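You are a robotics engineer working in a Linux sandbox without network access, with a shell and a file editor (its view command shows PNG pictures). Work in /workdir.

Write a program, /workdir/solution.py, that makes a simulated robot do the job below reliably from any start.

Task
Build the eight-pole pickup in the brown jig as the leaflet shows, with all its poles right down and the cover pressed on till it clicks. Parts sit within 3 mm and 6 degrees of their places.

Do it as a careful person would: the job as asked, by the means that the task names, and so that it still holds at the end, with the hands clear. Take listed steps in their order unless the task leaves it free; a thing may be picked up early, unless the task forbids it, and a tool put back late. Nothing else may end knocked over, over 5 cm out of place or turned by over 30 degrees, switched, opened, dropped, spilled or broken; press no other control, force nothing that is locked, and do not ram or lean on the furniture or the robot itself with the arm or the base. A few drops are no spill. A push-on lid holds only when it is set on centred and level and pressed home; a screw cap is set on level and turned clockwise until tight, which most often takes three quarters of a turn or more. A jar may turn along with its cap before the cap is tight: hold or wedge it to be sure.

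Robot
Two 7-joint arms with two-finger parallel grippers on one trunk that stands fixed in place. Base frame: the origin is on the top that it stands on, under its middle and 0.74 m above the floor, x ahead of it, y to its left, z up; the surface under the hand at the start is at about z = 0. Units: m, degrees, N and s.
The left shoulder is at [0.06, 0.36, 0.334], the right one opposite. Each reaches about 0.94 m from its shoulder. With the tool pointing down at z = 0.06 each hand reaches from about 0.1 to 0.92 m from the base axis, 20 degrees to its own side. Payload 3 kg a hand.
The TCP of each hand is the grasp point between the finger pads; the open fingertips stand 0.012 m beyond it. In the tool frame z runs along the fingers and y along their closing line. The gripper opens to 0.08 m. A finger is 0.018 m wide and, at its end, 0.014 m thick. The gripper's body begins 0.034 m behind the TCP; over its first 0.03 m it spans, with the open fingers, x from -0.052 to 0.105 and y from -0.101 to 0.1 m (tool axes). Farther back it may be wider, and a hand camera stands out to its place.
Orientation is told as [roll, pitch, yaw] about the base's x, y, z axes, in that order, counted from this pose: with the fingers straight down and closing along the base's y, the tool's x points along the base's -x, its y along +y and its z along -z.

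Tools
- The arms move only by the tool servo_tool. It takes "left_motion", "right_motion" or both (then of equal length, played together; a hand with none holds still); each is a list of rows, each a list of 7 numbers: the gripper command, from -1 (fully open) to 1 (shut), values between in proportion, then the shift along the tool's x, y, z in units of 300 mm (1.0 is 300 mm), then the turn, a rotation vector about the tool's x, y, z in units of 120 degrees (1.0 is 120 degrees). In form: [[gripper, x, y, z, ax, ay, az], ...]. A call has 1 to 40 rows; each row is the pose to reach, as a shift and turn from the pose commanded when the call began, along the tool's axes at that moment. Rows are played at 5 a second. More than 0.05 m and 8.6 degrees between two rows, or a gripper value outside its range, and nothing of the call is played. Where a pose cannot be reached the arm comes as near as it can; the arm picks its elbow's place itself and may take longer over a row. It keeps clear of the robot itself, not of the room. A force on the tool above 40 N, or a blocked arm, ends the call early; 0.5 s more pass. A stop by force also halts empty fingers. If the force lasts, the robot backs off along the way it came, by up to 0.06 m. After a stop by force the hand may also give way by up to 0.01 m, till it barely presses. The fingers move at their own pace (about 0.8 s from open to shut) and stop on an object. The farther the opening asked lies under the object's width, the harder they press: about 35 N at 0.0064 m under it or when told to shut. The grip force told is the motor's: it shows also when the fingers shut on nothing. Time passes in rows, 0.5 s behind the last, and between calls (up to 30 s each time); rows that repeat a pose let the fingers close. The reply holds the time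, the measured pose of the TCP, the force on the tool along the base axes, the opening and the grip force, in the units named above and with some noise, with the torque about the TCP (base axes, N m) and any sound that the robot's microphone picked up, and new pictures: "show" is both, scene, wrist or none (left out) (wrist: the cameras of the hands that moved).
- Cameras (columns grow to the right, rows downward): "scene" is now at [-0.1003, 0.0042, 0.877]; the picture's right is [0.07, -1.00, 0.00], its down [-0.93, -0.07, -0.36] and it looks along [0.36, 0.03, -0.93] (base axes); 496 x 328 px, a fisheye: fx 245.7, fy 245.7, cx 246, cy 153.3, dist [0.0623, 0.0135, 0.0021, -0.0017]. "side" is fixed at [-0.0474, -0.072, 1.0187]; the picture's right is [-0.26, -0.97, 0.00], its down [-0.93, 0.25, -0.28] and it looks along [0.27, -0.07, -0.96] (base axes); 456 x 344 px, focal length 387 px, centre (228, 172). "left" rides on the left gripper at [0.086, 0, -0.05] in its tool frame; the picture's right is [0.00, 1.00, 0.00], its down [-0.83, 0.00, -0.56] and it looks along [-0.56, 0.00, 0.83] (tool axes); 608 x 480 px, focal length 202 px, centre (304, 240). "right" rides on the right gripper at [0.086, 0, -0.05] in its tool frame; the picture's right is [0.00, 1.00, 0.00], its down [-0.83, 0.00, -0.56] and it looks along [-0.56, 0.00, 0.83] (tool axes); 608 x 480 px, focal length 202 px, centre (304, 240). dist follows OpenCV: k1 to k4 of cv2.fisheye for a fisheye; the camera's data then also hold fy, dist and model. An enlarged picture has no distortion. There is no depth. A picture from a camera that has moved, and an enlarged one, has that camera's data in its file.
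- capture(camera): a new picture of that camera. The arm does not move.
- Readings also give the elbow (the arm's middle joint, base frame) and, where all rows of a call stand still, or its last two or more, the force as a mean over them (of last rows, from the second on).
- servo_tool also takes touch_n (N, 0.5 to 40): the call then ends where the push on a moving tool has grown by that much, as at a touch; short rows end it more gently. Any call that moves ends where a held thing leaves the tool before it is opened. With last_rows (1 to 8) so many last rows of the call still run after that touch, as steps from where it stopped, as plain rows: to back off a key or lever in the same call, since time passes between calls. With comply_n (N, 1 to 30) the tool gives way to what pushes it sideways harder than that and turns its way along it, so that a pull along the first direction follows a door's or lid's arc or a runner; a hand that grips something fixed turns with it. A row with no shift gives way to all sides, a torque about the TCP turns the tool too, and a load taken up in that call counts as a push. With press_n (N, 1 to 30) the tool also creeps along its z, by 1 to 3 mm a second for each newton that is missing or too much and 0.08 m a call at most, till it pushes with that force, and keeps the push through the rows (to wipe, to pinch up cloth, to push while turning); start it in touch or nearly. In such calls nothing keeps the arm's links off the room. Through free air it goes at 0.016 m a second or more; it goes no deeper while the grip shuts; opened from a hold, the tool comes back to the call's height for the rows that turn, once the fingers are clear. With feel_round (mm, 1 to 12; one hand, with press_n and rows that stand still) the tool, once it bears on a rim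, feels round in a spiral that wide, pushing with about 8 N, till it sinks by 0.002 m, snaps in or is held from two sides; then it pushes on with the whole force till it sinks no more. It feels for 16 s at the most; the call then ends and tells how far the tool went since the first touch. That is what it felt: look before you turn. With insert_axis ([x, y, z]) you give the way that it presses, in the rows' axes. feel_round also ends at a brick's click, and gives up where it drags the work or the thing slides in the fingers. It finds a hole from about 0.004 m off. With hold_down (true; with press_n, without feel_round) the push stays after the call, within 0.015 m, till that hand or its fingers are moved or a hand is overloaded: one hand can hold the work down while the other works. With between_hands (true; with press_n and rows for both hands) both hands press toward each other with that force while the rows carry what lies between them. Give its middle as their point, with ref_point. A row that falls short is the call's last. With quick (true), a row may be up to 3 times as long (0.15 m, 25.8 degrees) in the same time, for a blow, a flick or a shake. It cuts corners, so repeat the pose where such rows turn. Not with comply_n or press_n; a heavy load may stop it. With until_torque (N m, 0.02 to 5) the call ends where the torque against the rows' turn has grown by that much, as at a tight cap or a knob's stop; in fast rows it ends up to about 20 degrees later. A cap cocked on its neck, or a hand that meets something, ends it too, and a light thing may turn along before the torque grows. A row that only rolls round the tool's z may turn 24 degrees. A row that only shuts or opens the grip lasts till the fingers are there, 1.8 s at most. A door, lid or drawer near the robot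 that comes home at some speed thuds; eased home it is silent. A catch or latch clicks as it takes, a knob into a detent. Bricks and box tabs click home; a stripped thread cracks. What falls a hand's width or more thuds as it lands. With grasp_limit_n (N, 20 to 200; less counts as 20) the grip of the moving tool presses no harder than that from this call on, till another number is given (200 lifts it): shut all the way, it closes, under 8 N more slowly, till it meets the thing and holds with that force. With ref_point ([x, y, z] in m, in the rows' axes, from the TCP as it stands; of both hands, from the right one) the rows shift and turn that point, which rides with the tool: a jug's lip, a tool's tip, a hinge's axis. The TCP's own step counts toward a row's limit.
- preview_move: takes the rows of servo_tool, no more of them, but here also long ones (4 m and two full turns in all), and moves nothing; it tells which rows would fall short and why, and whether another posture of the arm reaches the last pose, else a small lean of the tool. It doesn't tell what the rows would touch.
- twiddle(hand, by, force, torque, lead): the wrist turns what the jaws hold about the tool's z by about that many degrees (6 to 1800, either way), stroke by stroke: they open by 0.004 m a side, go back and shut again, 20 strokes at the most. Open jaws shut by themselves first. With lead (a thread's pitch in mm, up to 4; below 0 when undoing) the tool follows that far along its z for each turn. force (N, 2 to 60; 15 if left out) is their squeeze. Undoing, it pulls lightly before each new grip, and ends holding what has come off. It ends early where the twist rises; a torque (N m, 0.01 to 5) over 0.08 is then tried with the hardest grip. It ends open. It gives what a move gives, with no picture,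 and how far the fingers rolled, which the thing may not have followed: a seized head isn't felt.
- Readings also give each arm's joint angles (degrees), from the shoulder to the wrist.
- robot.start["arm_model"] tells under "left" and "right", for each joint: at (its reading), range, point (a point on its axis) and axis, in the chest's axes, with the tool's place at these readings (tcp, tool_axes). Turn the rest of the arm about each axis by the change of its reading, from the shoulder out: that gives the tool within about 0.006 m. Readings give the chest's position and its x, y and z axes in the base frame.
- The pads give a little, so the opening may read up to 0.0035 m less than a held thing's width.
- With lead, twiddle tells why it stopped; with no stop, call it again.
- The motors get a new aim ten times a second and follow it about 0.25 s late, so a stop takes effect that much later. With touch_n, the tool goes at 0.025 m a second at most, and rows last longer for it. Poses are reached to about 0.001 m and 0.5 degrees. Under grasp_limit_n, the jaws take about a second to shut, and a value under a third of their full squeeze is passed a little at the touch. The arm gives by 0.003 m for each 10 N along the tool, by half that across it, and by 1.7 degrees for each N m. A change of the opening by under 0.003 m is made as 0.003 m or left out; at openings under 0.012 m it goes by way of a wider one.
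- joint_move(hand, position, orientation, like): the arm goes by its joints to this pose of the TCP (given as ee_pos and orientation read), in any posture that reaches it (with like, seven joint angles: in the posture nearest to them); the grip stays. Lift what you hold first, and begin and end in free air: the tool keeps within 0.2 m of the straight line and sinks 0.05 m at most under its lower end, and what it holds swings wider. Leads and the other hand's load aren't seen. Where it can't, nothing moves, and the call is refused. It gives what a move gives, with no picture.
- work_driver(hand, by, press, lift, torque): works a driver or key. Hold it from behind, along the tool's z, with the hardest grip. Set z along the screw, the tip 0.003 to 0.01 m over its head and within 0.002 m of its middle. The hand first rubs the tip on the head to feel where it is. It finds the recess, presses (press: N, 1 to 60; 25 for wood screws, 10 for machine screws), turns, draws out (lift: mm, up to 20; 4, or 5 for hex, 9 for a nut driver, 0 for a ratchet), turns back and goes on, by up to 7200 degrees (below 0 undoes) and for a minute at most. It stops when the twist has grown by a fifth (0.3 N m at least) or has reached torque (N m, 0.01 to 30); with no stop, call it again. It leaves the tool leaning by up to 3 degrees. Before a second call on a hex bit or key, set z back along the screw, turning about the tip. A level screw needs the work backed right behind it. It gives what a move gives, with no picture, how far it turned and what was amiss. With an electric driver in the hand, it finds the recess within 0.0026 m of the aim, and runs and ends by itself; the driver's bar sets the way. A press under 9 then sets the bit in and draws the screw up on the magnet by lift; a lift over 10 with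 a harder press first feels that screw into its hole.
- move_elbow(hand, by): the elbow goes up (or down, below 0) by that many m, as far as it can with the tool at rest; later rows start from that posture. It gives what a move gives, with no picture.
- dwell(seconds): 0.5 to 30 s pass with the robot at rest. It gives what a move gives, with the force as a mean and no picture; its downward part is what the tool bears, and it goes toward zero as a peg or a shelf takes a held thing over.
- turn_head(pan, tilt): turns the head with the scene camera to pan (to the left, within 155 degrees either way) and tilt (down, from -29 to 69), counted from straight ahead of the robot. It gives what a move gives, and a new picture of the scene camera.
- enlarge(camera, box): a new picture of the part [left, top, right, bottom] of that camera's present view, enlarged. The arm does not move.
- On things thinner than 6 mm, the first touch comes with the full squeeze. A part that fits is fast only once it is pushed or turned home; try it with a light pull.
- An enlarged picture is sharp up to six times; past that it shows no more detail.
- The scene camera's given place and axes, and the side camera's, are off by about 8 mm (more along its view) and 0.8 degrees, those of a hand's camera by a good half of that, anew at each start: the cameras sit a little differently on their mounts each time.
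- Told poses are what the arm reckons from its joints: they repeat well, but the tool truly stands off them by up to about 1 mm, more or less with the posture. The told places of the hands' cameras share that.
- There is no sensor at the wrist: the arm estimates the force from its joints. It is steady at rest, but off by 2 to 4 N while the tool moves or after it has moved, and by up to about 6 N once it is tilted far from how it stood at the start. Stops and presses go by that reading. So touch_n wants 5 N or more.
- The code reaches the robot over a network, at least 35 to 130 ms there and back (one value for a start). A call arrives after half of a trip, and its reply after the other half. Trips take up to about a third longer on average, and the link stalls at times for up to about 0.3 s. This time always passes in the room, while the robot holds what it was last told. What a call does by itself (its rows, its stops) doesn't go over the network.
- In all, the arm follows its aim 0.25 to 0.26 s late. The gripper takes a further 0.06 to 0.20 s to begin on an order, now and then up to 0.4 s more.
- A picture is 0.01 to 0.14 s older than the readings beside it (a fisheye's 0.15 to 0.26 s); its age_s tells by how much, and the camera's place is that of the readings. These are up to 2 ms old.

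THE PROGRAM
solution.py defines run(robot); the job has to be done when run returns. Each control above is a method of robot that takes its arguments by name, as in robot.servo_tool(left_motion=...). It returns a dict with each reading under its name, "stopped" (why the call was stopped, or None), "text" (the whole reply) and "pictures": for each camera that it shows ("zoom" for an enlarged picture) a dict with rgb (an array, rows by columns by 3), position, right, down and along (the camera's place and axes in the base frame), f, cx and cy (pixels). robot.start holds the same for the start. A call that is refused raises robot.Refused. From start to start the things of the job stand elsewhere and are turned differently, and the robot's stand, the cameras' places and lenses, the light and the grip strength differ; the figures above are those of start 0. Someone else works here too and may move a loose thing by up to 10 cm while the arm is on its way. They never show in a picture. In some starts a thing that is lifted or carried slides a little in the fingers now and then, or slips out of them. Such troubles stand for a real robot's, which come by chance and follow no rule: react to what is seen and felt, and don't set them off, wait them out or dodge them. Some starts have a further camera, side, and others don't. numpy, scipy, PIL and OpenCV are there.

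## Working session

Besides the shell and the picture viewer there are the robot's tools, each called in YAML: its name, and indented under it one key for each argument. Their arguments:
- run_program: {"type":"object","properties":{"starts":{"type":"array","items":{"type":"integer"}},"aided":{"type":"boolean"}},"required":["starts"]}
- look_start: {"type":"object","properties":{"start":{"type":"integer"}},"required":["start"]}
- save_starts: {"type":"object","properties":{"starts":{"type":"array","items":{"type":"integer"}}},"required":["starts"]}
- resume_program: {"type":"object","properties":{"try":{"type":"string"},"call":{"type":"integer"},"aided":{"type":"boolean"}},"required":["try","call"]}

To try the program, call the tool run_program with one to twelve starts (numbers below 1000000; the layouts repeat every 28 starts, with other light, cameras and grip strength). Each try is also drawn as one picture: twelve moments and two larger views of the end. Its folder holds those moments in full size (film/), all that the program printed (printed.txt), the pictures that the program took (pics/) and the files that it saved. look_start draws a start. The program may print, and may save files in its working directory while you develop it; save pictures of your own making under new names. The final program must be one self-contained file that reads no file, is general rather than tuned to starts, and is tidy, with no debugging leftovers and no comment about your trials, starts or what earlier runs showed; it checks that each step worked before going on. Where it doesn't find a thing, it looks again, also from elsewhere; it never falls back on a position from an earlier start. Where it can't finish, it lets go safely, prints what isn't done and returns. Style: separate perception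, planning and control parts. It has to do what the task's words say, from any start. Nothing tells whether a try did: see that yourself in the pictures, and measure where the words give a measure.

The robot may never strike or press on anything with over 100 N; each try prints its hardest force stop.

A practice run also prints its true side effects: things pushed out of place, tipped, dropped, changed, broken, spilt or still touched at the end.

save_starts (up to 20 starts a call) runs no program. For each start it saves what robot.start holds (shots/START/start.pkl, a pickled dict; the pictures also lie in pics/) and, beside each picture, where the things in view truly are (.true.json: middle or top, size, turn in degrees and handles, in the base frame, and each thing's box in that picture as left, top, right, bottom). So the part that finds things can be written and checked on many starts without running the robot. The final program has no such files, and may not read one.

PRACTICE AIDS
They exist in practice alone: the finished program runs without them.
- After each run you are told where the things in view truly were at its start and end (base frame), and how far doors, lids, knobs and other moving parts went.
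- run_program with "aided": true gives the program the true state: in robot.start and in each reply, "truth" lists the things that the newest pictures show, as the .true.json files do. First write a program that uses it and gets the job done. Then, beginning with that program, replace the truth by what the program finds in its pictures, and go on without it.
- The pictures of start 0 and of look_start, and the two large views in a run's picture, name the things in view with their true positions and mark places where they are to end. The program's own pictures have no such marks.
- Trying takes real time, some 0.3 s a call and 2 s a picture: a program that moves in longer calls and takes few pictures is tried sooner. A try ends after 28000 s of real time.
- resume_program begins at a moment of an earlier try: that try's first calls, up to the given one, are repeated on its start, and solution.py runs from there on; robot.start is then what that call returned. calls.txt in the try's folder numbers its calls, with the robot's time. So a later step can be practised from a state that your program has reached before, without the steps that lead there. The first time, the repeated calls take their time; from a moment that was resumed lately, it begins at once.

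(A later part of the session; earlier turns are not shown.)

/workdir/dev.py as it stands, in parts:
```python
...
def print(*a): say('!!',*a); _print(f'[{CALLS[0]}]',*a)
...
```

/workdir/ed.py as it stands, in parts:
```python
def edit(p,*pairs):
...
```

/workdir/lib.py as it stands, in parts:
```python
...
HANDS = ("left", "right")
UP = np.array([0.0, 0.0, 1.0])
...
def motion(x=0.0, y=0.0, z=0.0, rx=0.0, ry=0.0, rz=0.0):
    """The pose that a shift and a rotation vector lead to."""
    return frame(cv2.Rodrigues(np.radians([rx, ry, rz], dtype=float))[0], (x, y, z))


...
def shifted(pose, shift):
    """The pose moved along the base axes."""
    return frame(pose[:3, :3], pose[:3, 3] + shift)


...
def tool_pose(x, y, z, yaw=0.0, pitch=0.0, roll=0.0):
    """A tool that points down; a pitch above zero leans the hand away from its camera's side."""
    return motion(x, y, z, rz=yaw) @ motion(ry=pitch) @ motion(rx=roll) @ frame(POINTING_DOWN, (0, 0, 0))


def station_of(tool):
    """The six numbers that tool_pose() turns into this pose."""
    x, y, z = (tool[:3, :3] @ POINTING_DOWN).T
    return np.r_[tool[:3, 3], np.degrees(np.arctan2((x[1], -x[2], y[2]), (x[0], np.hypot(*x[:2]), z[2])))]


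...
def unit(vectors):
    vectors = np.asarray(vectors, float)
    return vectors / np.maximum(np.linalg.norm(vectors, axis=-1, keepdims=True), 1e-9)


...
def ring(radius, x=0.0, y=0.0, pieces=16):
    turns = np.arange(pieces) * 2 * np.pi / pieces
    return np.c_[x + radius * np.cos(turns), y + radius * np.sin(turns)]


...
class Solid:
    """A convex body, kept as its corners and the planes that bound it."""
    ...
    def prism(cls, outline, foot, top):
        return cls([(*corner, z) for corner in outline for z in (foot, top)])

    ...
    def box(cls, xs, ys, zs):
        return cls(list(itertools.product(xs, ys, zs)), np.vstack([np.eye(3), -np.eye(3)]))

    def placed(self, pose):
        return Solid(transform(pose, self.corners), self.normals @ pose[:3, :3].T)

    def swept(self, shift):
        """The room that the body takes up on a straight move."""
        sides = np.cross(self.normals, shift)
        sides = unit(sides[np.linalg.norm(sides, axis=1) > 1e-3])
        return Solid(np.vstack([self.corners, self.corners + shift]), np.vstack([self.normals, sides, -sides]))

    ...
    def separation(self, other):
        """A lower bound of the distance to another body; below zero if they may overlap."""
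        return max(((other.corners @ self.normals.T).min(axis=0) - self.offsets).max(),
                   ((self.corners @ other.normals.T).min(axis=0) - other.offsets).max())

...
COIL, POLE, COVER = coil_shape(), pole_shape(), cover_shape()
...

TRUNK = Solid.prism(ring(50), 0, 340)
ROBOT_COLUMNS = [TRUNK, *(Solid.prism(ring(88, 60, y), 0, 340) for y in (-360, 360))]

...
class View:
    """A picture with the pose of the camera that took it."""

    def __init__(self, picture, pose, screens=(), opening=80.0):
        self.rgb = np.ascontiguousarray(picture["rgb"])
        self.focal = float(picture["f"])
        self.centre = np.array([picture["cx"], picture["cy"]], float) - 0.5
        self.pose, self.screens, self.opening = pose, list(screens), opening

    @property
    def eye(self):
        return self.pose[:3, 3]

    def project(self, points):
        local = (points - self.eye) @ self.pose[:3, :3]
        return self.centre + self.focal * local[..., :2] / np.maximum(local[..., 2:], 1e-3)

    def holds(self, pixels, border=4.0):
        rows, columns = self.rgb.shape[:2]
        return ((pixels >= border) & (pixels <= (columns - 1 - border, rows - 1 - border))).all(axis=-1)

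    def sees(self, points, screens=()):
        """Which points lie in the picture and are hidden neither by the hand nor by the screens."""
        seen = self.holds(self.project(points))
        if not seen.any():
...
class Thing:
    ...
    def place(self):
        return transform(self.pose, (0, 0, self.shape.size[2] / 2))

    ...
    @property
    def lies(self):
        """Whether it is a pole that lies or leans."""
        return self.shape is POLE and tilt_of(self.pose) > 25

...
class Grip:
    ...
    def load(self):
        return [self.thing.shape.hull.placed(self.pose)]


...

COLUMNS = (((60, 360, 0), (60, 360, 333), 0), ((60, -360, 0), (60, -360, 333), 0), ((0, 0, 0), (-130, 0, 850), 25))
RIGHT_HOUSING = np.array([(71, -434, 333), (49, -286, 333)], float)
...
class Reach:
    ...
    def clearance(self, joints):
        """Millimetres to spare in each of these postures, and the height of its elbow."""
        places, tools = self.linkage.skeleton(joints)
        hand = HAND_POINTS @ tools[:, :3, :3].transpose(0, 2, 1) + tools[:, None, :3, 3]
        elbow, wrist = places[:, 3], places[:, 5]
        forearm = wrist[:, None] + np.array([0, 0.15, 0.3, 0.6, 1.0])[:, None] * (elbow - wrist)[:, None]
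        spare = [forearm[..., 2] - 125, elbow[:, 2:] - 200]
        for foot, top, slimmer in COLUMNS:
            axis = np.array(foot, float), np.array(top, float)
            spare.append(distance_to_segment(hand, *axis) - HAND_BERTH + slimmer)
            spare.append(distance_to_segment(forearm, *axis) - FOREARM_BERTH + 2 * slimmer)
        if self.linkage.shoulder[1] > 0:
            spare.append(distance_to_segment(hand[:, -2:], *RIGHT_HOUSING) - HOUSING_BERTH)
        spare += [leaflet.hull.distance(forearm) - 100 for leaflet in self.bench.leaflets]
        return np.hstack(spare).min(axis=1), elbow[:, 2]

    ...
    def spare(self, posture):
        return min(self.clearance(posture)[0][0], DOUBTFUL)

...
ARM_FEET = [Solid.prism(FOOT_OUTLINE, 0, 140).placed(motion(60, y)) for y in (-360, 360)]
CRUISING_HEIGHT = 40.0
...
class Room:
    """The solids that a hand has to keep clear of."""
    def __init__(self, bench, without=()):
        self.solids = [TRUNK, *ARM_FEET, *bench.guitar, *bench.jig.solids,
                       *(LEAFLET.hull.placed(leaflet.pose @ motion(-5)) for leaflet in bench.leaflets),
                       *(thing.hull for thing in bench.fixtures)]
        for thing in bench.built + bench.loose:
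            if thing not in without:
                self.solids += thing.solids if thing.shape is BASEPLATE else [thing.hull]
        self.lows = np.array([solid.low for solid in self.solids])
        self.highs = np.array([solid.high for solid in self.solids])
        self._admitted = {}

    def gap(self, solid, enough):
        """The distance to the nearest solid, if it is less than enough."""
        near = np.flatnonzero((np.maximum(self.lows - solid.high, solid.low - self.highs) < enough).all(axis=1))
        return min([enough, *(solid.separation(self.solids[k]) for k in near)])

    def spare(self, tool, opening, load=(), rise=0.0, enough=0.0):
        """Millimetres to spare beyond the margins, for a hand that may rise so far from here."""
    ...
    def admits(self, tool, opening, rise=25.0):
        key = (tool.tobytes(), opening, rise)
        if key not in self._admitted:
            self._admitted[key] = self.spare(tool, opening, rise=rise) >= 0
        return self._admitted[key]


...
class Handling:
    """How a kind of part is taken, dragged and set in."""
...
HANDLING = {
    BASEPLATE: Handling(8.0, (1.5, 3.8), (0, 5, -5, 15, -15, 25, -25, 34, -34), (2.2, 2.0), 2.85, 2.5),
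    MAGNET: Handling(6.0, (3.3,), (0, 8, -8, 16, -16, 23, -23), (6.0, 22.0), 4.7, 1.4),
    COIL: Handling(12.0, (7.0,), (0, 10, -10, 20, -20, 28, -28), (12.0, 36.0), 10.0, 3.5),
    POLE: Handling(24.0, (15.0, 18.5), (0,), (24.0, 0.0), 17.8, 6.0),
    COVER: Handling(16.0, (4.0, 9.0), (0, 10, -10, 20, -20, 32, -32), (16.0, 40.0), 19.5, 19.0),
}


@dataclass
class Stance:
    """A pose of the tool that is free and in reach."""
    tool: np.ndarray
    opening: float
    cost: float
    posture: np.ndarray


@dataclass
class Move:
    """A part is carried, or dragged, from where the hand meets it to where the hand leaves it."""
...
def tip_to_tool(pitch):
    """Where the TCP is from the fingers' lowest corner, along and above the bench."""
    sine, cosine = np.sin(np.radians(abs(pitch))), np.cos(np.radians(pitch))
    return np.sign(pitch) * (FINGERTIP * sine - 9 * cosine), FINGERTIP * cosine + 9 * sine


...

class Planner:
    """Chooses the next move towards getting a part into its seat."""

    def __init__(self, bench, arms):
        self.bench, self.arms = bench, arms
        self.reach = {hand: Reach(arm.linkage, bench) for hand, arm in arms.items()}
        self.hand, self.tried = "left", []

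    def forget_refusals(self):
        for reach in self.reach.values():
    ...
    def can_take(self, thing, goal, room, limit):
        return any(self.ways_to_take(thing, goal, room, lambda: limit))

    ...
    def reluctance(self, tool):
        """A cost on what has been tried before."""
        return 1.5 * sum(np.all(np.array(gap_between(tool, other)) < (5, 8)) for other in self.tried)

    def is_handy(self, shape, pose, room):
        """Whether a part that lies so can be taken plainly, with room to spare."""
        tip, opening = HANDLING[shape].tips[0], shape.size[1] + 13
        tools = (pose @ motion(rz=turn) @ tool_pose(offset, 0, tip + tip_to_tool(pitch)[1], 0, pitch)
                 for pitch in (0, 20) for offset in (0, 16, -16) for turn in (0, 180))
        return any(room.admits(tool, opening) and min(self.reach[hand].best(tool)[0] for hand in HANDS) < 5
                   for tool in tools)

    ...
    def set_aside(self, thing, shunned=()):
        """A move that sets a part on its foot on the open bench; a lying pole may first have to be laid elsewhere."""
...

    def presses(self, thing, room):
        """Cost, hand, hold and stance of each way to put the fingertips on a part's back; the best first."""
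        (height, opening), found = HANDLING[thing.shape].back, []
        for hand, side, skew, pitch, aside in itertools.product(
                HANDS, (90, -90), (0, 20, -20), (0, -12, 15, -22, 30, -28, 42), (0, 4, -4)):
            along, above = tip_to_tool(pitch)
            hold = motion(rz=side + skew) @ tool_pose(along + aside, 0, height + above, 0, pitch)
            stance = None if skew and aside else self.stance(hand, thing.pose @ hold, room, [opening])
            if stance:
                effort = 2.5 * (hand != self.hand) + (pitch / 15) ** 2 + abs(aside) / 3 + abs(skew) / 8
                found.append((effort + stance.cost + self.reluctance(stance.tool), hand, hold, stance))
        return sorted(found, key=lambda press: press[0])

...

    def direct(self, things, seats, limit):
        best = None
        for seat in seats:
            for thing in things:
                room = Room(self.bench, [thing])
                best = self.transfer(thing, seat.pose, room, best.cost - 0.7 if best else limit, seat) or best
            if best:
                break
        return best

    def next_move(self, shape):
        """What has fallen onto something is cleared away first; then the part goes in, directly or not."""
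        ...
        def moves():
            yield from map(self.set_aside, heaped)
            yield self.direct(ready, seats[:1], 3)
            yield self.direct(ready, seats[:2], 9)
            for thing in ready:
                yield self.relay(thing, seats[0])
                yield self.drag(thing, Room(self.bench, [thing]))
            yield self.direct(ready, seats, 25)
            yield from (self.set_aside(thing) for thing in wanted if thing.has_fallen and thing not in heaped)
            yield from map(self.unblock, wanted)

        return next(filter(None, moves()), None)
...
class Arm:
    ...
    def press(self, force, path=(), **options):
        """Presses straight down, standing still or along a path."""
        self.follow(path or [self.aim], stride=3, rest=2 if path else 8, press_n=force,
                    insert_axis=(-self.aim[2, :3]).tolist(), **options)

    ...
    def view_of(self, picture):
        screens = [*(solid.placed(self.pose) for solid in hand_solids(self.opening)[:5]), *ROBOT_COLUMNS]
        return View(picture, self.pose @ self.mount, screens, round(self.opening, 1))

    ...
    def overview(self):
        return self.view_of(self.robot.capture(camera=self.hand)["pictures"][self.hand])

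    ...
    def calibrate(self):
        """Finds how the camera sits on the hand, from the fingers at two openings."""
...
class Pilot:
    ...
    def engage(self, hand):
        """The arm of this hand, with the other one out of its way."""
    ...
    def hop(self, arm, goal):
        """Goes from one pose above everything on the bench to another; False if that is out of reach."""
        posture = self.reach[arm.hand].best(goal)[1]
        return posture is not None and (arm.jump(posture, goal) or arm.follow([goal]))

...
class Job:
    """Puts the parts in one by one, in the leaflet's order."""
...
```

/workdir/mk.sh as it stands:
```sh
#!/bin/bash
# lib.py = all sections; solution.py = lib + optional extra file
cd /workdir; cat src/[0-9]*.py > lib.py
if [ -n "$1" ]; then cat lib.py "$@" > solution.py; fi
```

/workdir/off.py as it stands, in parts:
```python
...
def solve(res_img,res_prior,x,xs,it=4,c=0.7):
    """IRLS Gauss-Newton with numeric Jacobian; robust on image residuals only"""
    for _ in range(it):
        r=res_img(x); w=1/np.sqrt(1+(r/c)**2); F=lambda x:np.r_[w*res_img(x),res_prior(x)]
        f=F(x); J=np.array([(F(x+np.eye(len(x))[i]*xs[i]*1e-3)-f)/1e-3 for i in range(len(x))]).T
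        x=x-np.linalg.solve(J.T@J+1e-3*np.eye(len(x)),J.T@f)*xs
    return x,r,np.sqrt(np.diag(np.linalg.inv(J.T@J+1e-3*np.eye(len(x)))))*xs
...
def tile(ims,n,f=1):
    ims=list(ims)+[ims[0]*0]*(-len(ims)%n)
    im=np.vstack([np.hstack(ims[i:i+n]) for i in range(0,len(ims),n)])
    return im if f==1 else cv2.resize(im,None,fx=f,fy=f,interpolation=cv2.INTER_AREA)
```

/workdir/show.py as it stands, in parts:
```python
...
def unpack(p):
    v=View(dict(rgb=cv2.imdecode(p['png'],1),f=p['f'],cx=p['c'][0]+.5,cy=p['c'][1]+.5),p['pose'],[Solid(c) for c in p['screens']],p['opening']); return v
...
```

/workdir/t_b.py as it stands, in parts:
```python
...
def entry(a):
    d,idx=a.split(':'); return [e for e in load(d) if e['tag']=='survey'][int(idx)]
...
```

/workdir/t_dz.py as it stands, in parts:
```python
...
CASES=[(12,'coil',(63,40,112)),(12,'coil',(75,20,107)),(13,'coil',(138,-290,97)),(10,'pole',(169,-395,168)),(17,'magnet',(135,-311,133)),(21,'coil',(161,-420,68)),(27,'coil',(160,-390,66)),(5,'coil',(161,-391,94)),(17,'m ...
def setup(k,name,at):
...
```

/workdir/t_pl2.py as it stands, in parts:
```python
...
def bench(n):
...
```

View /workdir/v/a.png

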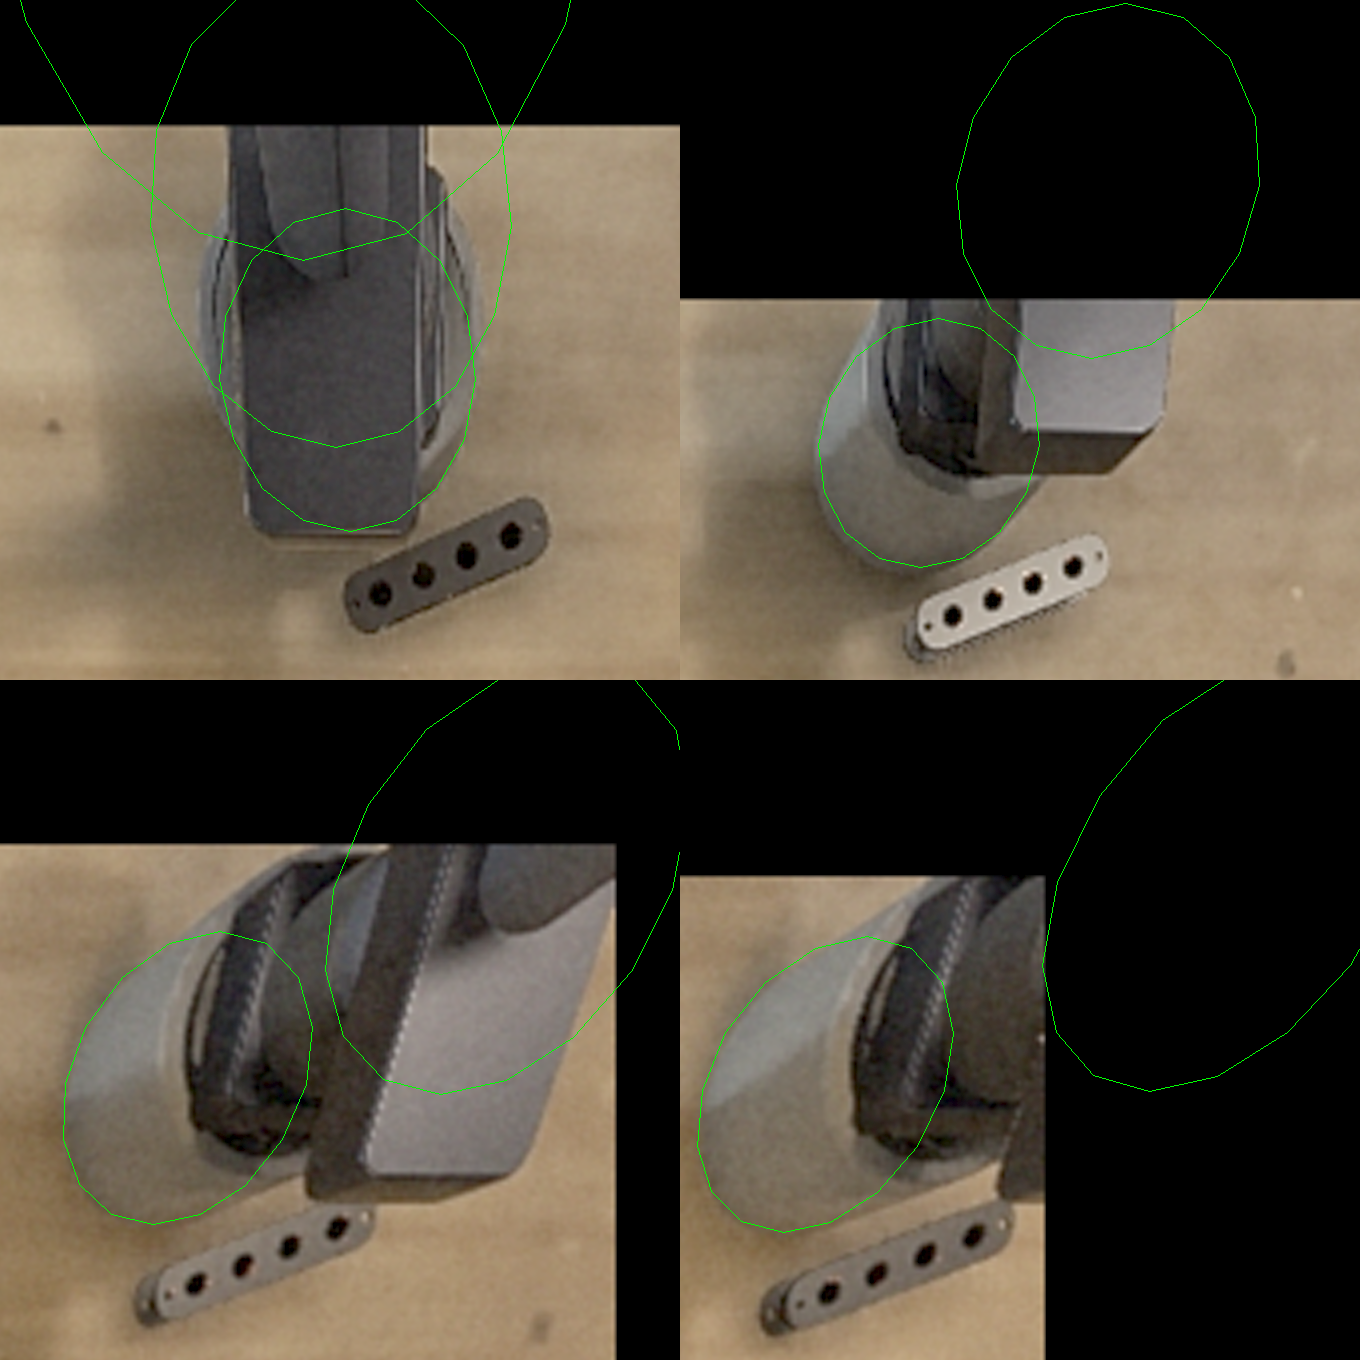

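```bash
cd /workdir; cat > t_tr2.py <<'E'
import json,numpy as np
d='runs/034_start180/pics/'
N=('178_left','330_left','150_right','258_right')
def ray(i,px):
    j=json.load(open(d+N[i]+'.json')); R=np.array([j['right'],j['down'],j['along']]); c=np.array(j['position'])*1000
    q=(np.array([10,0,60.])-c)@R.T; u0=j['f']*q[:2]/q[2]
    u=(np.array(px)-(680*(i%2),680*(i//2)))/4-85+u0
    v=np.r_[u/j['f'],1]@R; return c,v/np.linalg.norm(v)
def tri(obs):
    A=0;b=0
    for i,px in obs:
        c,v=ray(i,px); M=np.eye(3)-np.outer(v,v); A=A+M; b=b+M@c
    return np.linalg.solve(A,b).round()
print('top -y',tri([(0,(245,533)),(1,(1013,430)),(2,(365,1174))]))
print('top +y',tri([(0,(418,533)),(1,(1162,430)),(2,(522,1176))]))
print('bot -y',tri([(1,(978,473)),(2,(305,1197)),(3,(998,1197))]))
print('bot +y',tri([(1,(1115,475)),(2,(442,1201))]))
print('coil hole',tri([(0,(381,594)),(1,(953,616)),(2,(196,1284)),(3,(829,1293))]))
E
python3 t_tr2.py; grep -n "MOVE\|force\|!!" runs/032_start154/trace.txt | cut -c1-260 | sed -n 1,14p
```

```text
top -y [ 75. -27. 108.]
top +y [ 74.  25. 105.]
bot -y [ 76. -29.  93.]
bot +y [75. 22. 88.]
coil hole [76. 12. 13.]
18:[46] MOVE baseplate ('left', 'baseplate', 'drag', 6.1, '[ 193. -299.   17. -152.  -22.    0.]', 2.0, '[ 207. -297.   17. -177.  -22.    0.]')
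23:[56]    l follow t=76 [ 194.2 -299.8   17.2 -151.6  -21.8   -0.3] err [ 0.46 -0.69  3.5 ] F [-0.7 -0.3  0.7] w 2.4 {'touch_n': 6.0} NO stopped in row 12 (left hand): the force on the tool changed by as much as was asked; the commanded pose now l 
24:[57]    l follow t=77 [ 194.3 -299.8   17.2 -151.6  -21.8   -0.3] err [ 0.56 -0.69  3.5 ] F [-0.9 -0.3  1. ] w 2.4 {'touch_n': 6.0} NO stopped in row 2 (left hand): the force on the tool changed by as much as was asked; the commanded pose now li 
28:[60] MOVE baseplate ('left', 'baseplate', 'relay', 16.9, '[ 208. -263.   18.  -90.  -20.    0.]', np.float64(51.1), '[ 224. -351.   18. -135.  -20.   -0.]')
45:[81]    l follow t=112 [ 224.7 -351.3   18.4 -134.7  -19.9   -0. ] err [ 0.66 -0.62  5.25] F [-0.2  0.2  0.4] w 46.1 {'touch_n': 6.0} NO stopped in row 6 (left hand): the force on the tool changed by as much as was asked; the commanded pose now li 
46:[82]    l follow t=114 [ 224.3 -351.1   18.4 -135.2  -19.9    0. ] err [ 0.26 -0.42  5.25] F [ 1.  -0.1  0. ] w 46.1 {'touch_n': 6.0} NO stopped in row 4 (left hand): the force on the tool changed by as much as was asked; the commanded pose now li 
50:[85] MOVE baseplate ('left', 'baseplate', 'seat', 5.3, '[ 218. -357.   18. -135.  -20.    0.]', np.float64(57.6), '[ 325. -370.   33.  -90.  -20.    0.]')
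65:[102]    l follow t=135 [ 324.7 -369.5   32.   -90.1  -20.2    0. ] err [-0.1  -0.08  3.71] F [-0.3 -0.4  0.6] w 46.1 {'touch_n': 6.0} NO stopped in row 4 (left hand): the force on the tool changed by as much as was asked; the commanded pose now li 
66:[103]    l follow t=136 [ 324.9 -369.8   32.   -90.1  -20.1   -0. ] err [ 0.1  -0.38  3.71] F [-0.1 -0.2 -0.5] w 46.1 {'touch_n': 6.0} NO stopped in row 2 (left hand): the force on the tool changed by as much as was asked; the commanded pose now li 
73:[107] MOVE magnet ('right', 'magnet', 'relay', 16.5, '[ 268. -553.   18.  -31.   20.    0.]', np.float64(22.8), '[ 231. -347.   18.  -45.   20.    0.]')
94:[129]    r follow t=203 [ 276.3 -535.4   17.8   -0.1   19.7   -0.1] err [ 0.3  -0.04  4.97] F [ 1.9 -0.4  3.1] w 10.7 {'touch_n': 6.0} NO stopped in row 5 (right hand): the force on the tool changed by as much as was asked; the commanded pose now l 
95:[130]    r follow t=204 [ 276.5 -535.7   17.8   -0.    20.     0.3] err [ 0.5  -0.34  4.97] F [1.2 0.4 2.3] w 10.7 {'touch_n': 6.0} NO stopped in row 3 (right hand): the force on the tool changed by as much as was asked; the commanded pose now l 
99:[133] !! Setback: the right arm finds no way to [ 231. -347.   18.].
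100:[133] MOVE magnet ('right', 'magnet', 'seat', 5.8, '[ 268. -536.   18.   -0.   30.    0.]', np.float64(22.8), '[ 325. -404.   38.  -90.   30.    0.]')
```

```bash
cd /workdir; grep -n -i "40 N\|above\|overload" runs/032_start154/trace.txt | cut -c1-330 | head -5; grep -n "MOVE coil" runs/032_start154/trace.txt | cut -c1-200; cat > x_trunk.py <<'E'


def run(robot):
    job = Job(robot)
    arm = job.pilot.engage("left")
    arm.calibrate()
    for k, st in enumerate([(130, -130, 260, -250, -25), (250, -110, 230, -210, -25), (250, 110, 230, -150, -25), (120, 140, 260, -110, -25)]):
        ok = job.pilot.hop(arm, tool_pose(*st))
        v = arm.overview()
        print(k, ok, station_of(arm.pose).round())
        np.savez(f"trunk{k}.npz", rgb=v.rgb, pose=v.pose)
E
cat lib.py x_trunk.py > solution.py
```

```text
245:[260]    r follow t=414 [ 421.3 -300.3   24.4   35.    -0.     0. ] err [ 0.04 -4.33 -0.2 ] F [2.5 1.1 3.1] w 36.0 {'press_n': 8.0} NO stopped in row 5 (right hand): the force on the tool passed its limit at 40 N (the readings are from after the {'stops so far': '1, the hardest at 40 N'}
246:[261]    r follow t=415 [ 421.7 -300.2   54.8   35.    -0.     0. ] err [0.4 0.1 0.3] F [ 0.9 -0.8  3.1] w 36.0    {'stops so far': '1, the hardest at 40 N'}
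249:[264]    r follow t=418 [ 349.  -499.8  329.9   -0.1   15.    -0.2] err [-1.   0.2 -0.1] F [ 0.5 -0.9  2.8] w 36.0    {'stops so far': '1, the hardest at 40 N'}
257:[273]    l follow t=436 [ 414.1 -282.9   57.9  119.1   29.8   -0.2] err [-0.46  0.09  0.44] F [-0.4 -1.  -0.2] w 34.0    {'stops so far': '1, the hardest at 40 N'}
261:[276]    l follow t=438 [ 414.3 -282.8   31.   119.1   29.8   -0.2] err [-0.07  0.49  0.54] F [-0.6 -0.7  1. ] w 34.0    {'stops so far': '1, the hardest at 40 N'}
128:[156] MOVE coil ('right', 'coil', 'drag', 6.5, '[ 330. -475.   26.  -91.   15.    0.]', 36.0, '[ 330. -499.   26.  -91.   15.    0.]')
138:[165] MOVE coil ('right', 'coil', 'seat', 7.1, '[ 329. -498.   22.   -1.   30.    0.]', np.float64(33.5), '[ 313. -395.   50.  -90.   30.    0.]')
178:[202] MOVE coil ('right', 'coil', 'relay', 12.5, '[ 285. -530.   21.   45.   20.   -0.]', np.float64(33.5), '[ 410. -595.   21.    0.   20.    0.]')
195:[218] MOVE coil ('right', 'coil', 'seat', 7.2, '[ 400. -595.   20.   -0.   10.   -0.]', np.float64(33.5), '[ 313. -395.   49.  -90.   10.   -0.]')
234:[249] MOVE coil ('right', 'coil', 'drag', 2.2, '[ 420. -308.   24.   18.   -0.    0.]', 36.0, '[ 421. -296.   24.   43.   -0.    0.]')
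248:[262] MOVE coil ('left', 'coil', 'seat', 6.7, '[ 415. -283.   22.  119.   30.   -0.]', np.float64(33.5), '[ 337. -375.   50.   90.   30.    0.]')
```

run_program:
  starts: [180]
  aided: true

```text
start 180: the program ran to its end; ended at 26 s after 16 calls; force stops 0; side effects: none; picture: runs/037_start180/film.png
truly, at the start (base frame, m): brass baseplate middle [0.241, -0.094, 0.009], turned 109.0 degrees; flat ceramic magnet middle [0.233, -0.301, 0.003], turned 96.0 degrees; wound copper coil middle [0.114, -0.045, 0.006], turned 107.0 degrees; wound copper coil middle [0.457, -0.078, 0.006], turned -88.0 degrees; steel pole piece middle [0.337, -0.271, 0.012], turned -78.0 degrees; steel pole piece middle [0.308, -0.318, 0.012], turned 97.0 degrees; steel pole piece middle [0.355, -0.393, 0.012], turned -107.0 degrees; steel pole piece middle [0.418, -0.382, 0.012], turned 101.0 degrees; steel pole piece middle [0.44, -0.146, 0.012], turned 4.0 degrees; steel pole piece middle [0.307, -0.366, 0.012], turned 116.0 degrees; cream pickup cover middle [0.384, -0.078, 0.008], turned 86.0 degrees; pickup leaflet middle [0.594, -0.119, 0.133], turned -88.0 degrees; carton leaflet middle [0.504, -0.72, 0.133], turned -90.0 degrees; boxed tuner set middle [0.3, -0.575, 0.017], turned -90.0 degrees; boxed pickup middle [0.225, -0.46, 0.018], turned 0.0 degrees; boxed knob set middle [0.3, -0.7, 0.015], turned -90.0 degrees
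truly, at the end (base frame, m): brass baseplate middle [0.241, -0.094, 0.009], turned 109.0 degrees; flat ceramic magnet middle [0.233, -0.301, 0.003], turned 96.0 degrees; wound copper coil middle [0.114, -0.045, 0.006], turned 107.0 degrees; wound copper coil middle [0.457, -0.078, 0.006], turned -88.0 degrees; steel pole piece middle [0.337, -0.271, 0.012], turned -78.0 degrees; steel pole piece middle [0.308, -0.318, 0.012], turned 97.0 degrees; steel pole piece middle [0.355, -0.393, 0.012], turned -107.0 degrees; steel pole piece middle [0.142, -0.164, 0.012], turned 135.0 degrees; steel pole piece middle [0.418, -0.382, 0.012], turned 101.0 degrees; steel pole piece middle [0.44, -0.146, 0.012], turned 4.0 degrees; steel pole piece middle [0.307, -0.366, 0.012], turned 116.0 degrees; steel pole piece middle [0.216, -0.169, 0.012], turned -20.0 degrees; cream pickup cover middle [0.384, -0.078, 0.008], turned 86.0 degrees; teal guitar body middle [0.346, 0.221, 0.035], turned -90.0 degrees; brown shipping carton back top flap middle [0.204, -0.78, 0.011], turned to 0.0 degrees (shut 90.0, open 0.0); pickup leaflet middle [0.594, -0.119, 0.133], turned -88.0 degrees
truly, parts that move: brown shipping carton back top flap turns from 90 (shut) to 0 (open) degrees: 0 at the start, 0 to 0 on the way, 0 at the end
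0 False [ 182. -119.  284.   70.  -17.    6.]
1 True [ 250. -110.  230.  150.  -25.    0.]
2 True [ 250.  110.  230. -150.  -25.    0.]
3 False [ 250.  110.  230. -150.  -25.    0.]
```

```bash
cd /workdir; cp lib.py solution.py; cat > t_tr3.py <<'E'
from lib import *
import off,glob
ims=[]
S=[TRUNK,Solid.box((-60,77),(-29,29),(86,109))]
for f in sorted(glob.glob('runs/037_start180/trunk*.npz')):
    d=np.load(f); v=View(dict(rgb=d['rgb'],f=202,cx=304,cy=240),d['pose']); im=np.uint8(255*(v.rgb[:,:,::-1]/255.)**.7).copy()
    for s in S: cv2.polylines(im,[cv2.convexHull(v.project(s.corners).astype(np.int32))],True,(0,255,0),1)
    ims.append(im)
cv2.imwrite('v/a.png',off.tile(ims,2))
E
./py t_tr3.py
```

```text
(no output)
```

View /workdir/v/a.png

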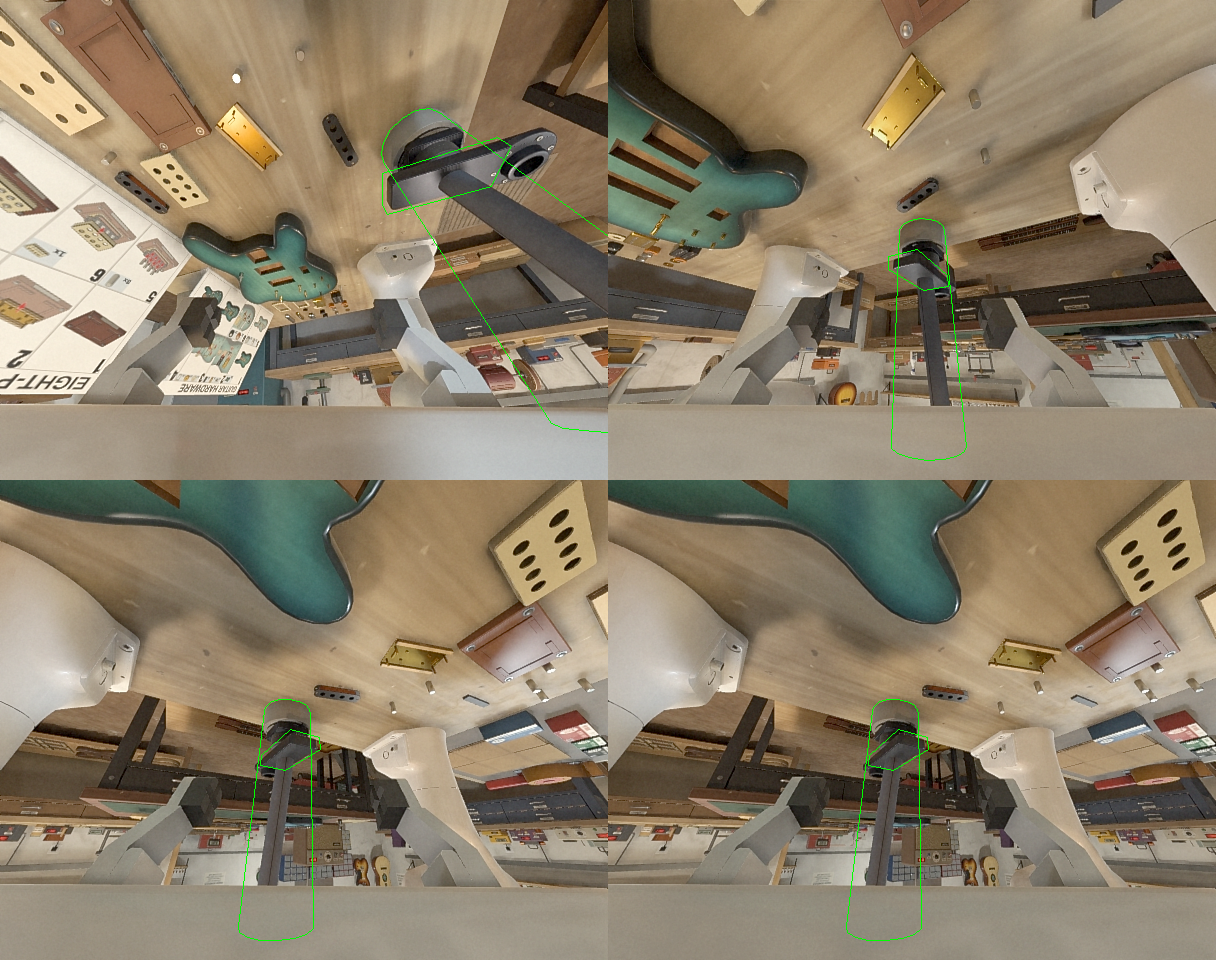

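```bash
cd /workdir; cat > t_tr4.py <<'E'
from t_b import *
import off
P={k:pickle.load(open(f'shots/{k}/start.pkl','rb'))['head pan, tilt'] for k in range(40)}
print([p[0] for p in P.values()])
ims=[]
for d in ['runs/033_start%d'%k for k in range(162,174)]:
    v=unpack(entry(d+':0')['wide'][-1]); u=v.project(np.array([40,0,90.])); k=2.5;h=60
    im=cv2.warpAffine(v.rgb[:,:,::-1],np.array([[k,0,k*(h-u[0])],[0,k,k*(h-u[1])]],float),(int(2*k*h),)*2,flags=cv2.INTER_CUBIC); im=np.uint8(255*(im/255.)**.6)
    for s in [Solid.box((-60,77),(-29,29),(86,109)),Solid.prism(ring(50),0,1)]:
        cv2.polylines(im,[cv2.convexHull(((v.project(s.corners)-u+h)*k).astype(np.int32))],True,(0,255,0),1)
    ims.append(im)
cv2.imwrite('v/a.png',off.tile(ims,4))
E
./py t_tr4.py
```

```text
[4.1, -19.0, -56.3, -32.2, -35.3, -16.7, -15.1, -47.6, -39.9, -10.0, -61.3, 2.5, -11.7, -44.0, -49.5, -10.4, 9.4, -59.9, -31.5, 17.1, 14.7, -8.2, -24.9, -8.8, 9.0, 12.1, -16.6, -11.1, -39.4, -28.0, -77.9, -14.2, -49.7, 5.0, -22.0, 5.4, -39.6, -27.8, -7.3, -2.9]
```

View /workdir/v/a.png

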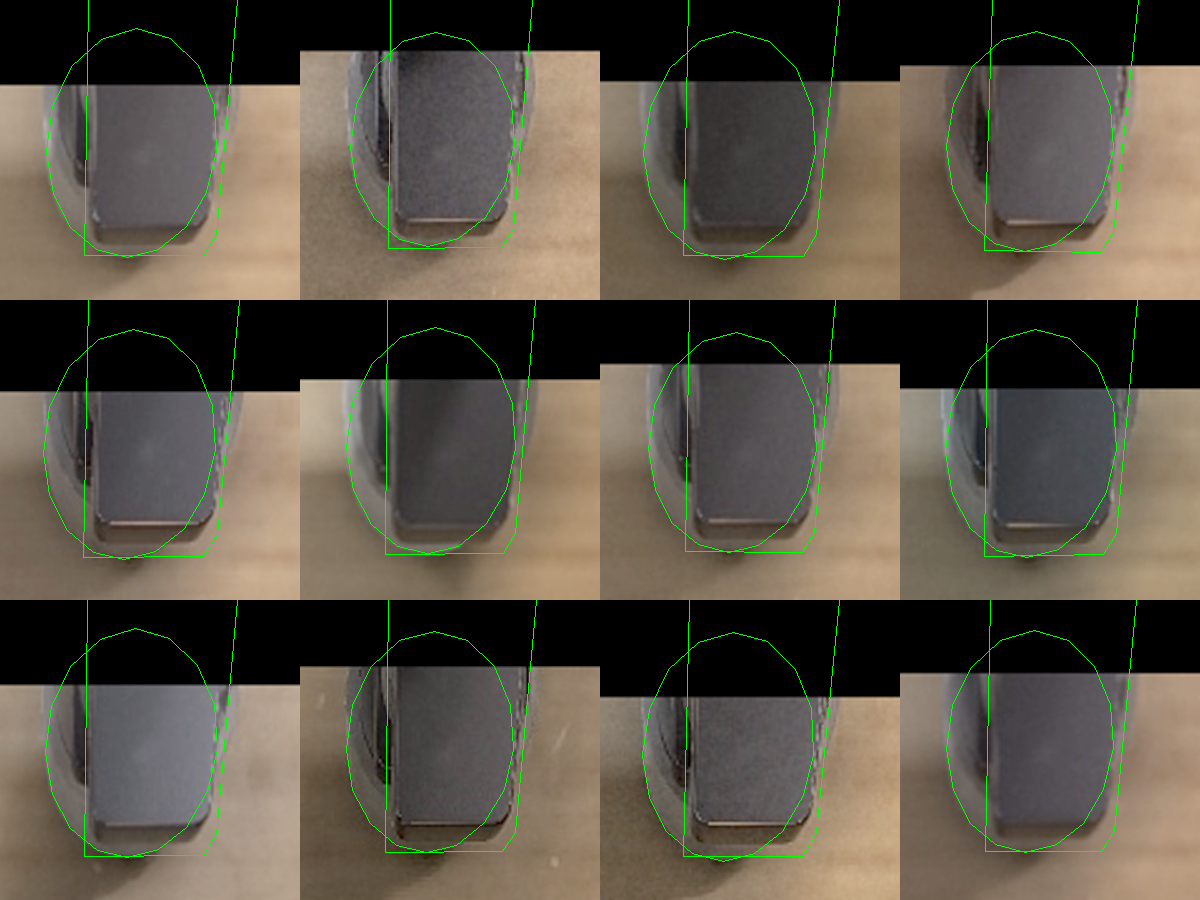

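```bash
cd /workdir; cp -r src src_034; cp lib.py final_034.py; cat > e1.py <<'E'
from ed import edit
edit('10_geometry.py',
'''TRUNK = Solid.prism(ring(50), 0, 340)
''','''TRUNK, TRUNK_LEDGE = Solid.prism(ring(50), 0, 340), Solid.box((-100, 75), (-27, 27), (86, 109))
''')
edit('70_control.py',
'''[:5]), *ROBOT_COLUMNS]''','''[:5]), *ROBOT_COLUMNS, TRUNK_LEDGE]''')
edit('50_kinematics.py' if 'COLUMNS = (((60' in open('src/50_kinematics.py').read() else '60_planning.py',
'''(-130, 0, 850), 25))''','''(-130, 0, 850), 45))''',
'''FOREARM_BERTH + 2 * slimmer)''','''FOREARM_BERTH + slimmer)''')
edit('60_planning.py',
'''        self.solids = [TRUNK, *ARM_FEET, *bench.guitar, *bench.jig.solids,''',
'''        self.solids = [TRUNK, TRUNK_LEDGE.swept(-CRUISING_HEIGHT * UP), *ARM_FEET, *bench.guitar, *bench.jig.solids,''',
'''    COVER: Handling(16.0, (4.0, 9.0), (0, 10, -10, 20, -20, 32, -32), (16.0, 40.0), 19.5, 19.0),
}
''','''    COVER: Handling(16.0, (4.0, 9.0), (0, 10, -10, 20, -20, 32, -32), (16.0, 40.0), 19.5, 19.0),
}

# Ways to put the fingertips on a part's back: share of its length off the middle, shift across it, skew and pitch.
PLAIN_PRESSES = [(0, aside, skew, pitch) for aside, skew in ((0, 0), (4, 0), (-4, 0), (0, 20), (0, -20))
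                 for pitch in (0, -12, 15, -22, 30, -28, 42)]
LEANING_PRESSES = [(share, 2.5 * np.sign(pitch), skew, pitch) for share in (0, 0.2, -0.2, 0.36, -0.36)
                   for skew in range(-75, 91, 15) for pitch in (-28, 47, 51, 56)]

# Ways to draw a part along the bench, as x, y and turn; the shortest come first.
SLIDES = sorted(((*far * way, turn) for far in (14, 24, 36, 50, 66, 84) for way in ring(1.0, pieces=12)
                 for turn in (0, 25, -25, 50, -50, 75, -75)), key=lambda step: np.hypot(*step[:2]) + abs(step[2]) / 2)
''')
s=open('src/60_planning.py').read()
a=s.index('    def presses(self'); b=s.index('    def direct(self')
s=s[:a]+'''    def presses(self, thing, room, ways=PLAIN_PRESSES):
        """Cost, hand, hold and stance of each way to put the fingertips on a part's back; the best first."""
        (height, opening), found = HANDLING[thing.shape].back, []
        for hand, side, (share, aside, skew, pitch) in itertools.product(HANDS, (90, -90), ways):
            along, above = tip_to_tool(pitch)
            spot = motion(share * thing.shape.size[0], rz=side + skew)
            hold = spot @ tool_pose(along + aside, 0, height + above, 0, pitch)
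            stance = self.stance(hand, thing.pose @ hold, room, [0.0 if share or abs(skew) > 20 else opening])
            if stance:
                effort = 2.5 * (hand != self.hand) + (pitch / 15) ** 2 + abs(aside) / 3 + abs(skew) / 8 + 8 * abs(share)
                found.append((effort + stance.cost + self.reluctance(stance.tool), hand, hold, stance))
        return sorted(found, key=lambda press: press[0])

    def drag(self, thing, room):
        """A move that draws a part along the bench by its back, to where it can be taken."""
        slides = (poses for poses in free_slides(thing, room, SLIDES)
                  if all(self.is_handy(thing.shape, pose, room) for pose in poses[-2:]))
        return self.first_drag(thing, room, self.presses(thing, room) if thing.lies_flat else [], slides)

    def draw_out(self, thing, room):
        """A move that draws a part out of a corner, towards the side that the hand leans to."""
        cornered = thing.lies_flat and not self.is_handy(thing.shape, thing.pose, room)
        presses = self.presses(thing, room, LEANING_PRESSES) if cornered else []
        if not presses:
            return None
        outward = -unit(presses[0][3].tool[:2, 2])
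        steps = sorted((step for step in SLIDES if not step[2] and outward @ step[:2] > 18),
                       key=lambda step: -outward @ step[:2])
        return self.first_drag(thing, room, presses, free_slides(thing, room, steps))

    def first_drag(self, thing, room, presses, slides):
        """The first of the slides that the hand can follow with one of the best presses."""
        for poses in slides if presses else ():
            for cost, hand, hold, start in presses[:24]:
                end = self.stance(hand, poses[-1] @ hold, room, [start.opening])
                if end and all(room.admits(pose @ hold, start.opening, 0) for pose in poses[:-1]):
                    return Move(hand, thing, hold, start, end, poses[-1], cost + end.cost, drags=True)
        return None

    def unblock(self, thing, drag):
        """A move of a loose neighbour that keeps this part from being taken, or from being dragged in this way."""
        zone = Solid.prism(ring(120, *thing.place[:2]), 0, 60)
        others = [other for other in self.bench.loose if other is not thing and other.hull.separation(zone) < 0]
        others = sorted(others, key=lambda other: other.hull.separation(thing.hull))[:4]
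        for group in [*([other] for other in others), others[:2], others] if others else ():
            room = Room(self.bench, [thing, *group])
            if self.can_take(thing, thing.pose, room, 12) or drag(thing, room):
                for other in group:
                    move = self.set_aside(other, [zone]) or drag(other, Room(self.bench, [other]))
                    if move:
                        return move
        return None

'''+s[b:]
open('src/60_planning.py','w').write(s)
edit('60_planning.py',
'''            yield from map(self.unblock, wanted)
''','''            yield from (self.unblock(thing, self.drag) for thing in wanted)
            yield from (self.draw_out(thing, Room(self.bench, [thing])) for thing in ready)
            yield from (self.unblock(thing, self.draw_out) for thing in wanted)
''',
'''class Planner:
''','''def free_slides(thing, room, steps):
    """The poses along each of these steps on which the part meets nothing."""
    snug = room.gap(thing.hull, 3.0) - 0.5
    for x, y, turn in steps:
        poses = [shifted(thing.pose @ motion(rz=share * turn), (share * x, share * y, 0))
                 for share in (0.12, 0.25, 0.4, 0.55, 0.75, 1.0)]
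        if all(room.gap(thing.shape.hull.placed(pose), 3.0) >= snug for pose in poses[::-1]):
            yield poses


class Planner:
''')
edit('30_vision.py' if 'def lies(self)' in open('src/30_vision.py').read() else '40_survey.py',
'''    @property
    def hull(self):
''','''    @property
    def lies_flat(self):
        """Whether it is a flat part that rests on the bench."""
        return self.shape is not POLE and not self.has_fallen

    @property
    def hull(self):
''')
E
PYTHONPATH=/workdir python3 e1.py; ./mk.sh; awk 'length>120' lib.py
cat > t_dz3.py <<'E'
from t_dz import *
from multiprocessing import Pool
def one(i):
    k,name,at=CASES[i]; b,P,th=setup(k,name,at); log=[]; t0=time.time()
    for _ in range(7):
        m=P.next_move(th.shape)
        if not m: log.append('NONE'); break
        log.append(('drag' if m.drags else 'seat' if m.seat else 'relay')+m.hand[0].upper()+f'{m.cost:.0f}p{station_of(m.start.tool)[4]:.0f}s{P.reach[m.hand].spare(m.start.posture):.0f}'+('' if m.thing is th else ':'+m.thing.shape.name)); P.hand=m.hand
        if m.seat: break
        m.thing.pose=m.goal
    return i,name,at,' '.join(log),round(time.time()-t0)
for r in Pool(2).imap(one,list(map(int,sys.argv[1:])) or range(len(CASES))): print(*r,flush=True)
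E
./py t_dz3.py
```

```text
0 coil (63, 40, 112) NONE 1
1 coil (75, 20, 107) NONE 1
2 coil (138, -290, 97) NONE 2
3 pole (169, -395, 168) NONE 4
4 magnet (135, -311, 133) NONE 1
5 coil (161, -420, 68) NONE 3
6 coil (160, -390, 66) NONE 1
7 coil (161, -391, 94) NONE 1
8 magnet (163, -321, 116) NONE 3
9 coil (181, -406, 178) NONE 1
10 coil (174, -327, 120) NONE 3
11 coil (165, -360, 88) NONE 2
12 coil (150, -350, 87) NONE 1
13 magnet (299, 8, 176) dragL0p-0s25 seatL0p-0s25 1
14 magnet (182, -359, 100) NONE 1
15 coil (149, -327, 132) NONE 2
16 pole (519, -404, 167) NONE 4
17 magnet (275, 38, 177) seatL2p-0s25 0
18 pole (60, -252, 10) NONE 2
19 coil (169, -385, 101) NONE 2
20 coil (155, -362, 95) NONE 1
21 coil (145, -319, 99) NONE 1
22 magnet (179, -352, 80) NONE 3
23 pole (117, -273, 0) NONE 3
24 magnet (174, -363, 65) NONE 2Traceback (most recent call last):
  File "/workdir/e1.py", line 2, in <module>
    edit('10_geometry.py',
    ~~~~^^^^^^^^^^^^^^^^^^
    '''TRUNK = Solid.prism(ring(50), 0, 340)
    ^^^^^^^^^^^^^^^^^^^^^^^^^^^^^^^^^^^^^^^^
    ''','''TRUNK, TRUNK_LEDGE = Solid.prism(ring(50), 0, 340), Solid.box((-100, 75), (-27, 27), (86, 109))
    ^^^^^^^^^^^^^^^^^^^^^^^^^^^^^^^^^^^^^^^^^^^^^^^^^^^^^^^^^^^^^^^^^^^^^^^^^^^^^^^^^^^^^^^^^^^^^^^^^^^^^^
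    ''')
    ^^^^
  File "/workdir/ed.py", line 7, in edit
    assert s.count(a)==1,(s.count(a),a); s=s.replace(a,b)
           ^^^^^^^^^^^^^
AssertionError: (0, 'TRUNK = Solid.prism(ring(50), 0, 340)\n')
```

```bash
cd /workdir; sed -i "s/edit('10_geometry.py',/edit('20_parts.py',/" e1.py; PYTHONPATH=/workdir python3 e1.py && ./mk.sh && awk 'length>120' lib.py; ./py t_dz3.py
```

```text
0 coil (63, 40, 112) dragR15p-28s8 seatR6p20s6 2
1 coil (75, 20, 107) dragL21p56s25 seatL4p20s11 1
2 coil (138, -290, 97) dragL26p47s-10 seatL3p-10s7 3
3 pole (169, -395, 168) NONE 5
4 magnet (135, -311, 133) NONE 3
5 coil (161, -420, 68) dragL34p51s-12 dragR38p-12s-1 seatL7p-20s19 10
6 coil (160, -390, 66) dragL42p56s-10 dragL19p-28s-5 seatL3p-10s11 3
7 coil (161, -391, 94) NONE 1
8 magnet (163, -321, 116) relayL0p-0s18:pole dragL29p51s-11 dragL11p-22s-5 seatL2p20s16 10
9 coil (181, -406, 178) dragL19p-28s0 seatL6p10s11 2
10 coil (174, -327, 120) dragL17p-28s-2 seatL2p10s8 4
11 coil (165, -360, 88) dragL29p56s-4 dragL15p-12s-2 seatL2p-10s12 4
12 coil (150, -350, 87) NONE 1
13 magnet (299, 8, 176) dragL0p-0s25 seatL0p-0s25 1
14 magnet (182, -359, 100) dragL27p47s-7 dragL2p-12s8 seatL2p-10s11 4
15 coil (149, -327, 132) NONE 4
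16 pole (519, -404, 167) NONE 4
17 magnet (275, 38, 177) seatL2p-0s25 0
18 pole (60, -252, 10) NONE 2
19 coil (169, -385, 101) NONE 4
20 coil (155, -362, 95) NONE 1
21 coil (145, -319, 99) dragL31p56s-9 dragL4p-12s4 seatL2p-10s14 3
22 magnet (179, -352, 80) dragL20p-28s-11 seatL7p30s4 6
23 pole (117, -273, 0) NONE 3
24 magnet (174, -363, 65) dragL24p-28s-10 seatL2p-10s13 3
```

```bash
cd /workdir; sed -i 's/for pitch in (-28, 47, 51, 56)/for pitch in (-34, -29, 47, 51, 56)/' src/60_planning.py; ./mk.sh dev.py; ./py t_dz3.py 0 1 5 7 11 12 14 15 19 20 22 24
```

```text
0 coil (63, 40, 112) dragR15p-29s9 seatR6p20s6 2
1 coil (75, 20, 107) dragL21p56s25 seatL4p20s11 2
5 coil (161, -420, 68) dragL34p51s-12 dragR38p-12s-1 seatL7p-20s19 9
7 coil (161, -391, 94) NONE 2
11 coil (165, -360, 88) dragL29p56s-4 dragL15p-12s-2 seatL2p-10s12 5
12 coil (150, -350, 87) NONE 1
14 magnet (182, -359, 100) dragL27p47s-7 dragL2p-12s8 seatL2p-10s11 5
15 coil (149, -327, 132) NONE 4
19 coil (169, -385, 101) dragL21p-34s-11 dragL10p-28s4 seatL4p-10s15 3
20 coil (155, -362, 95) NONE 1
22 magnet (179, -352, 80) dragL19p-29s-10 seatL7p30s4 5
24 magnet (174, -363, 65) dragL24p-29s-8 seatL2p-10s13 3
```

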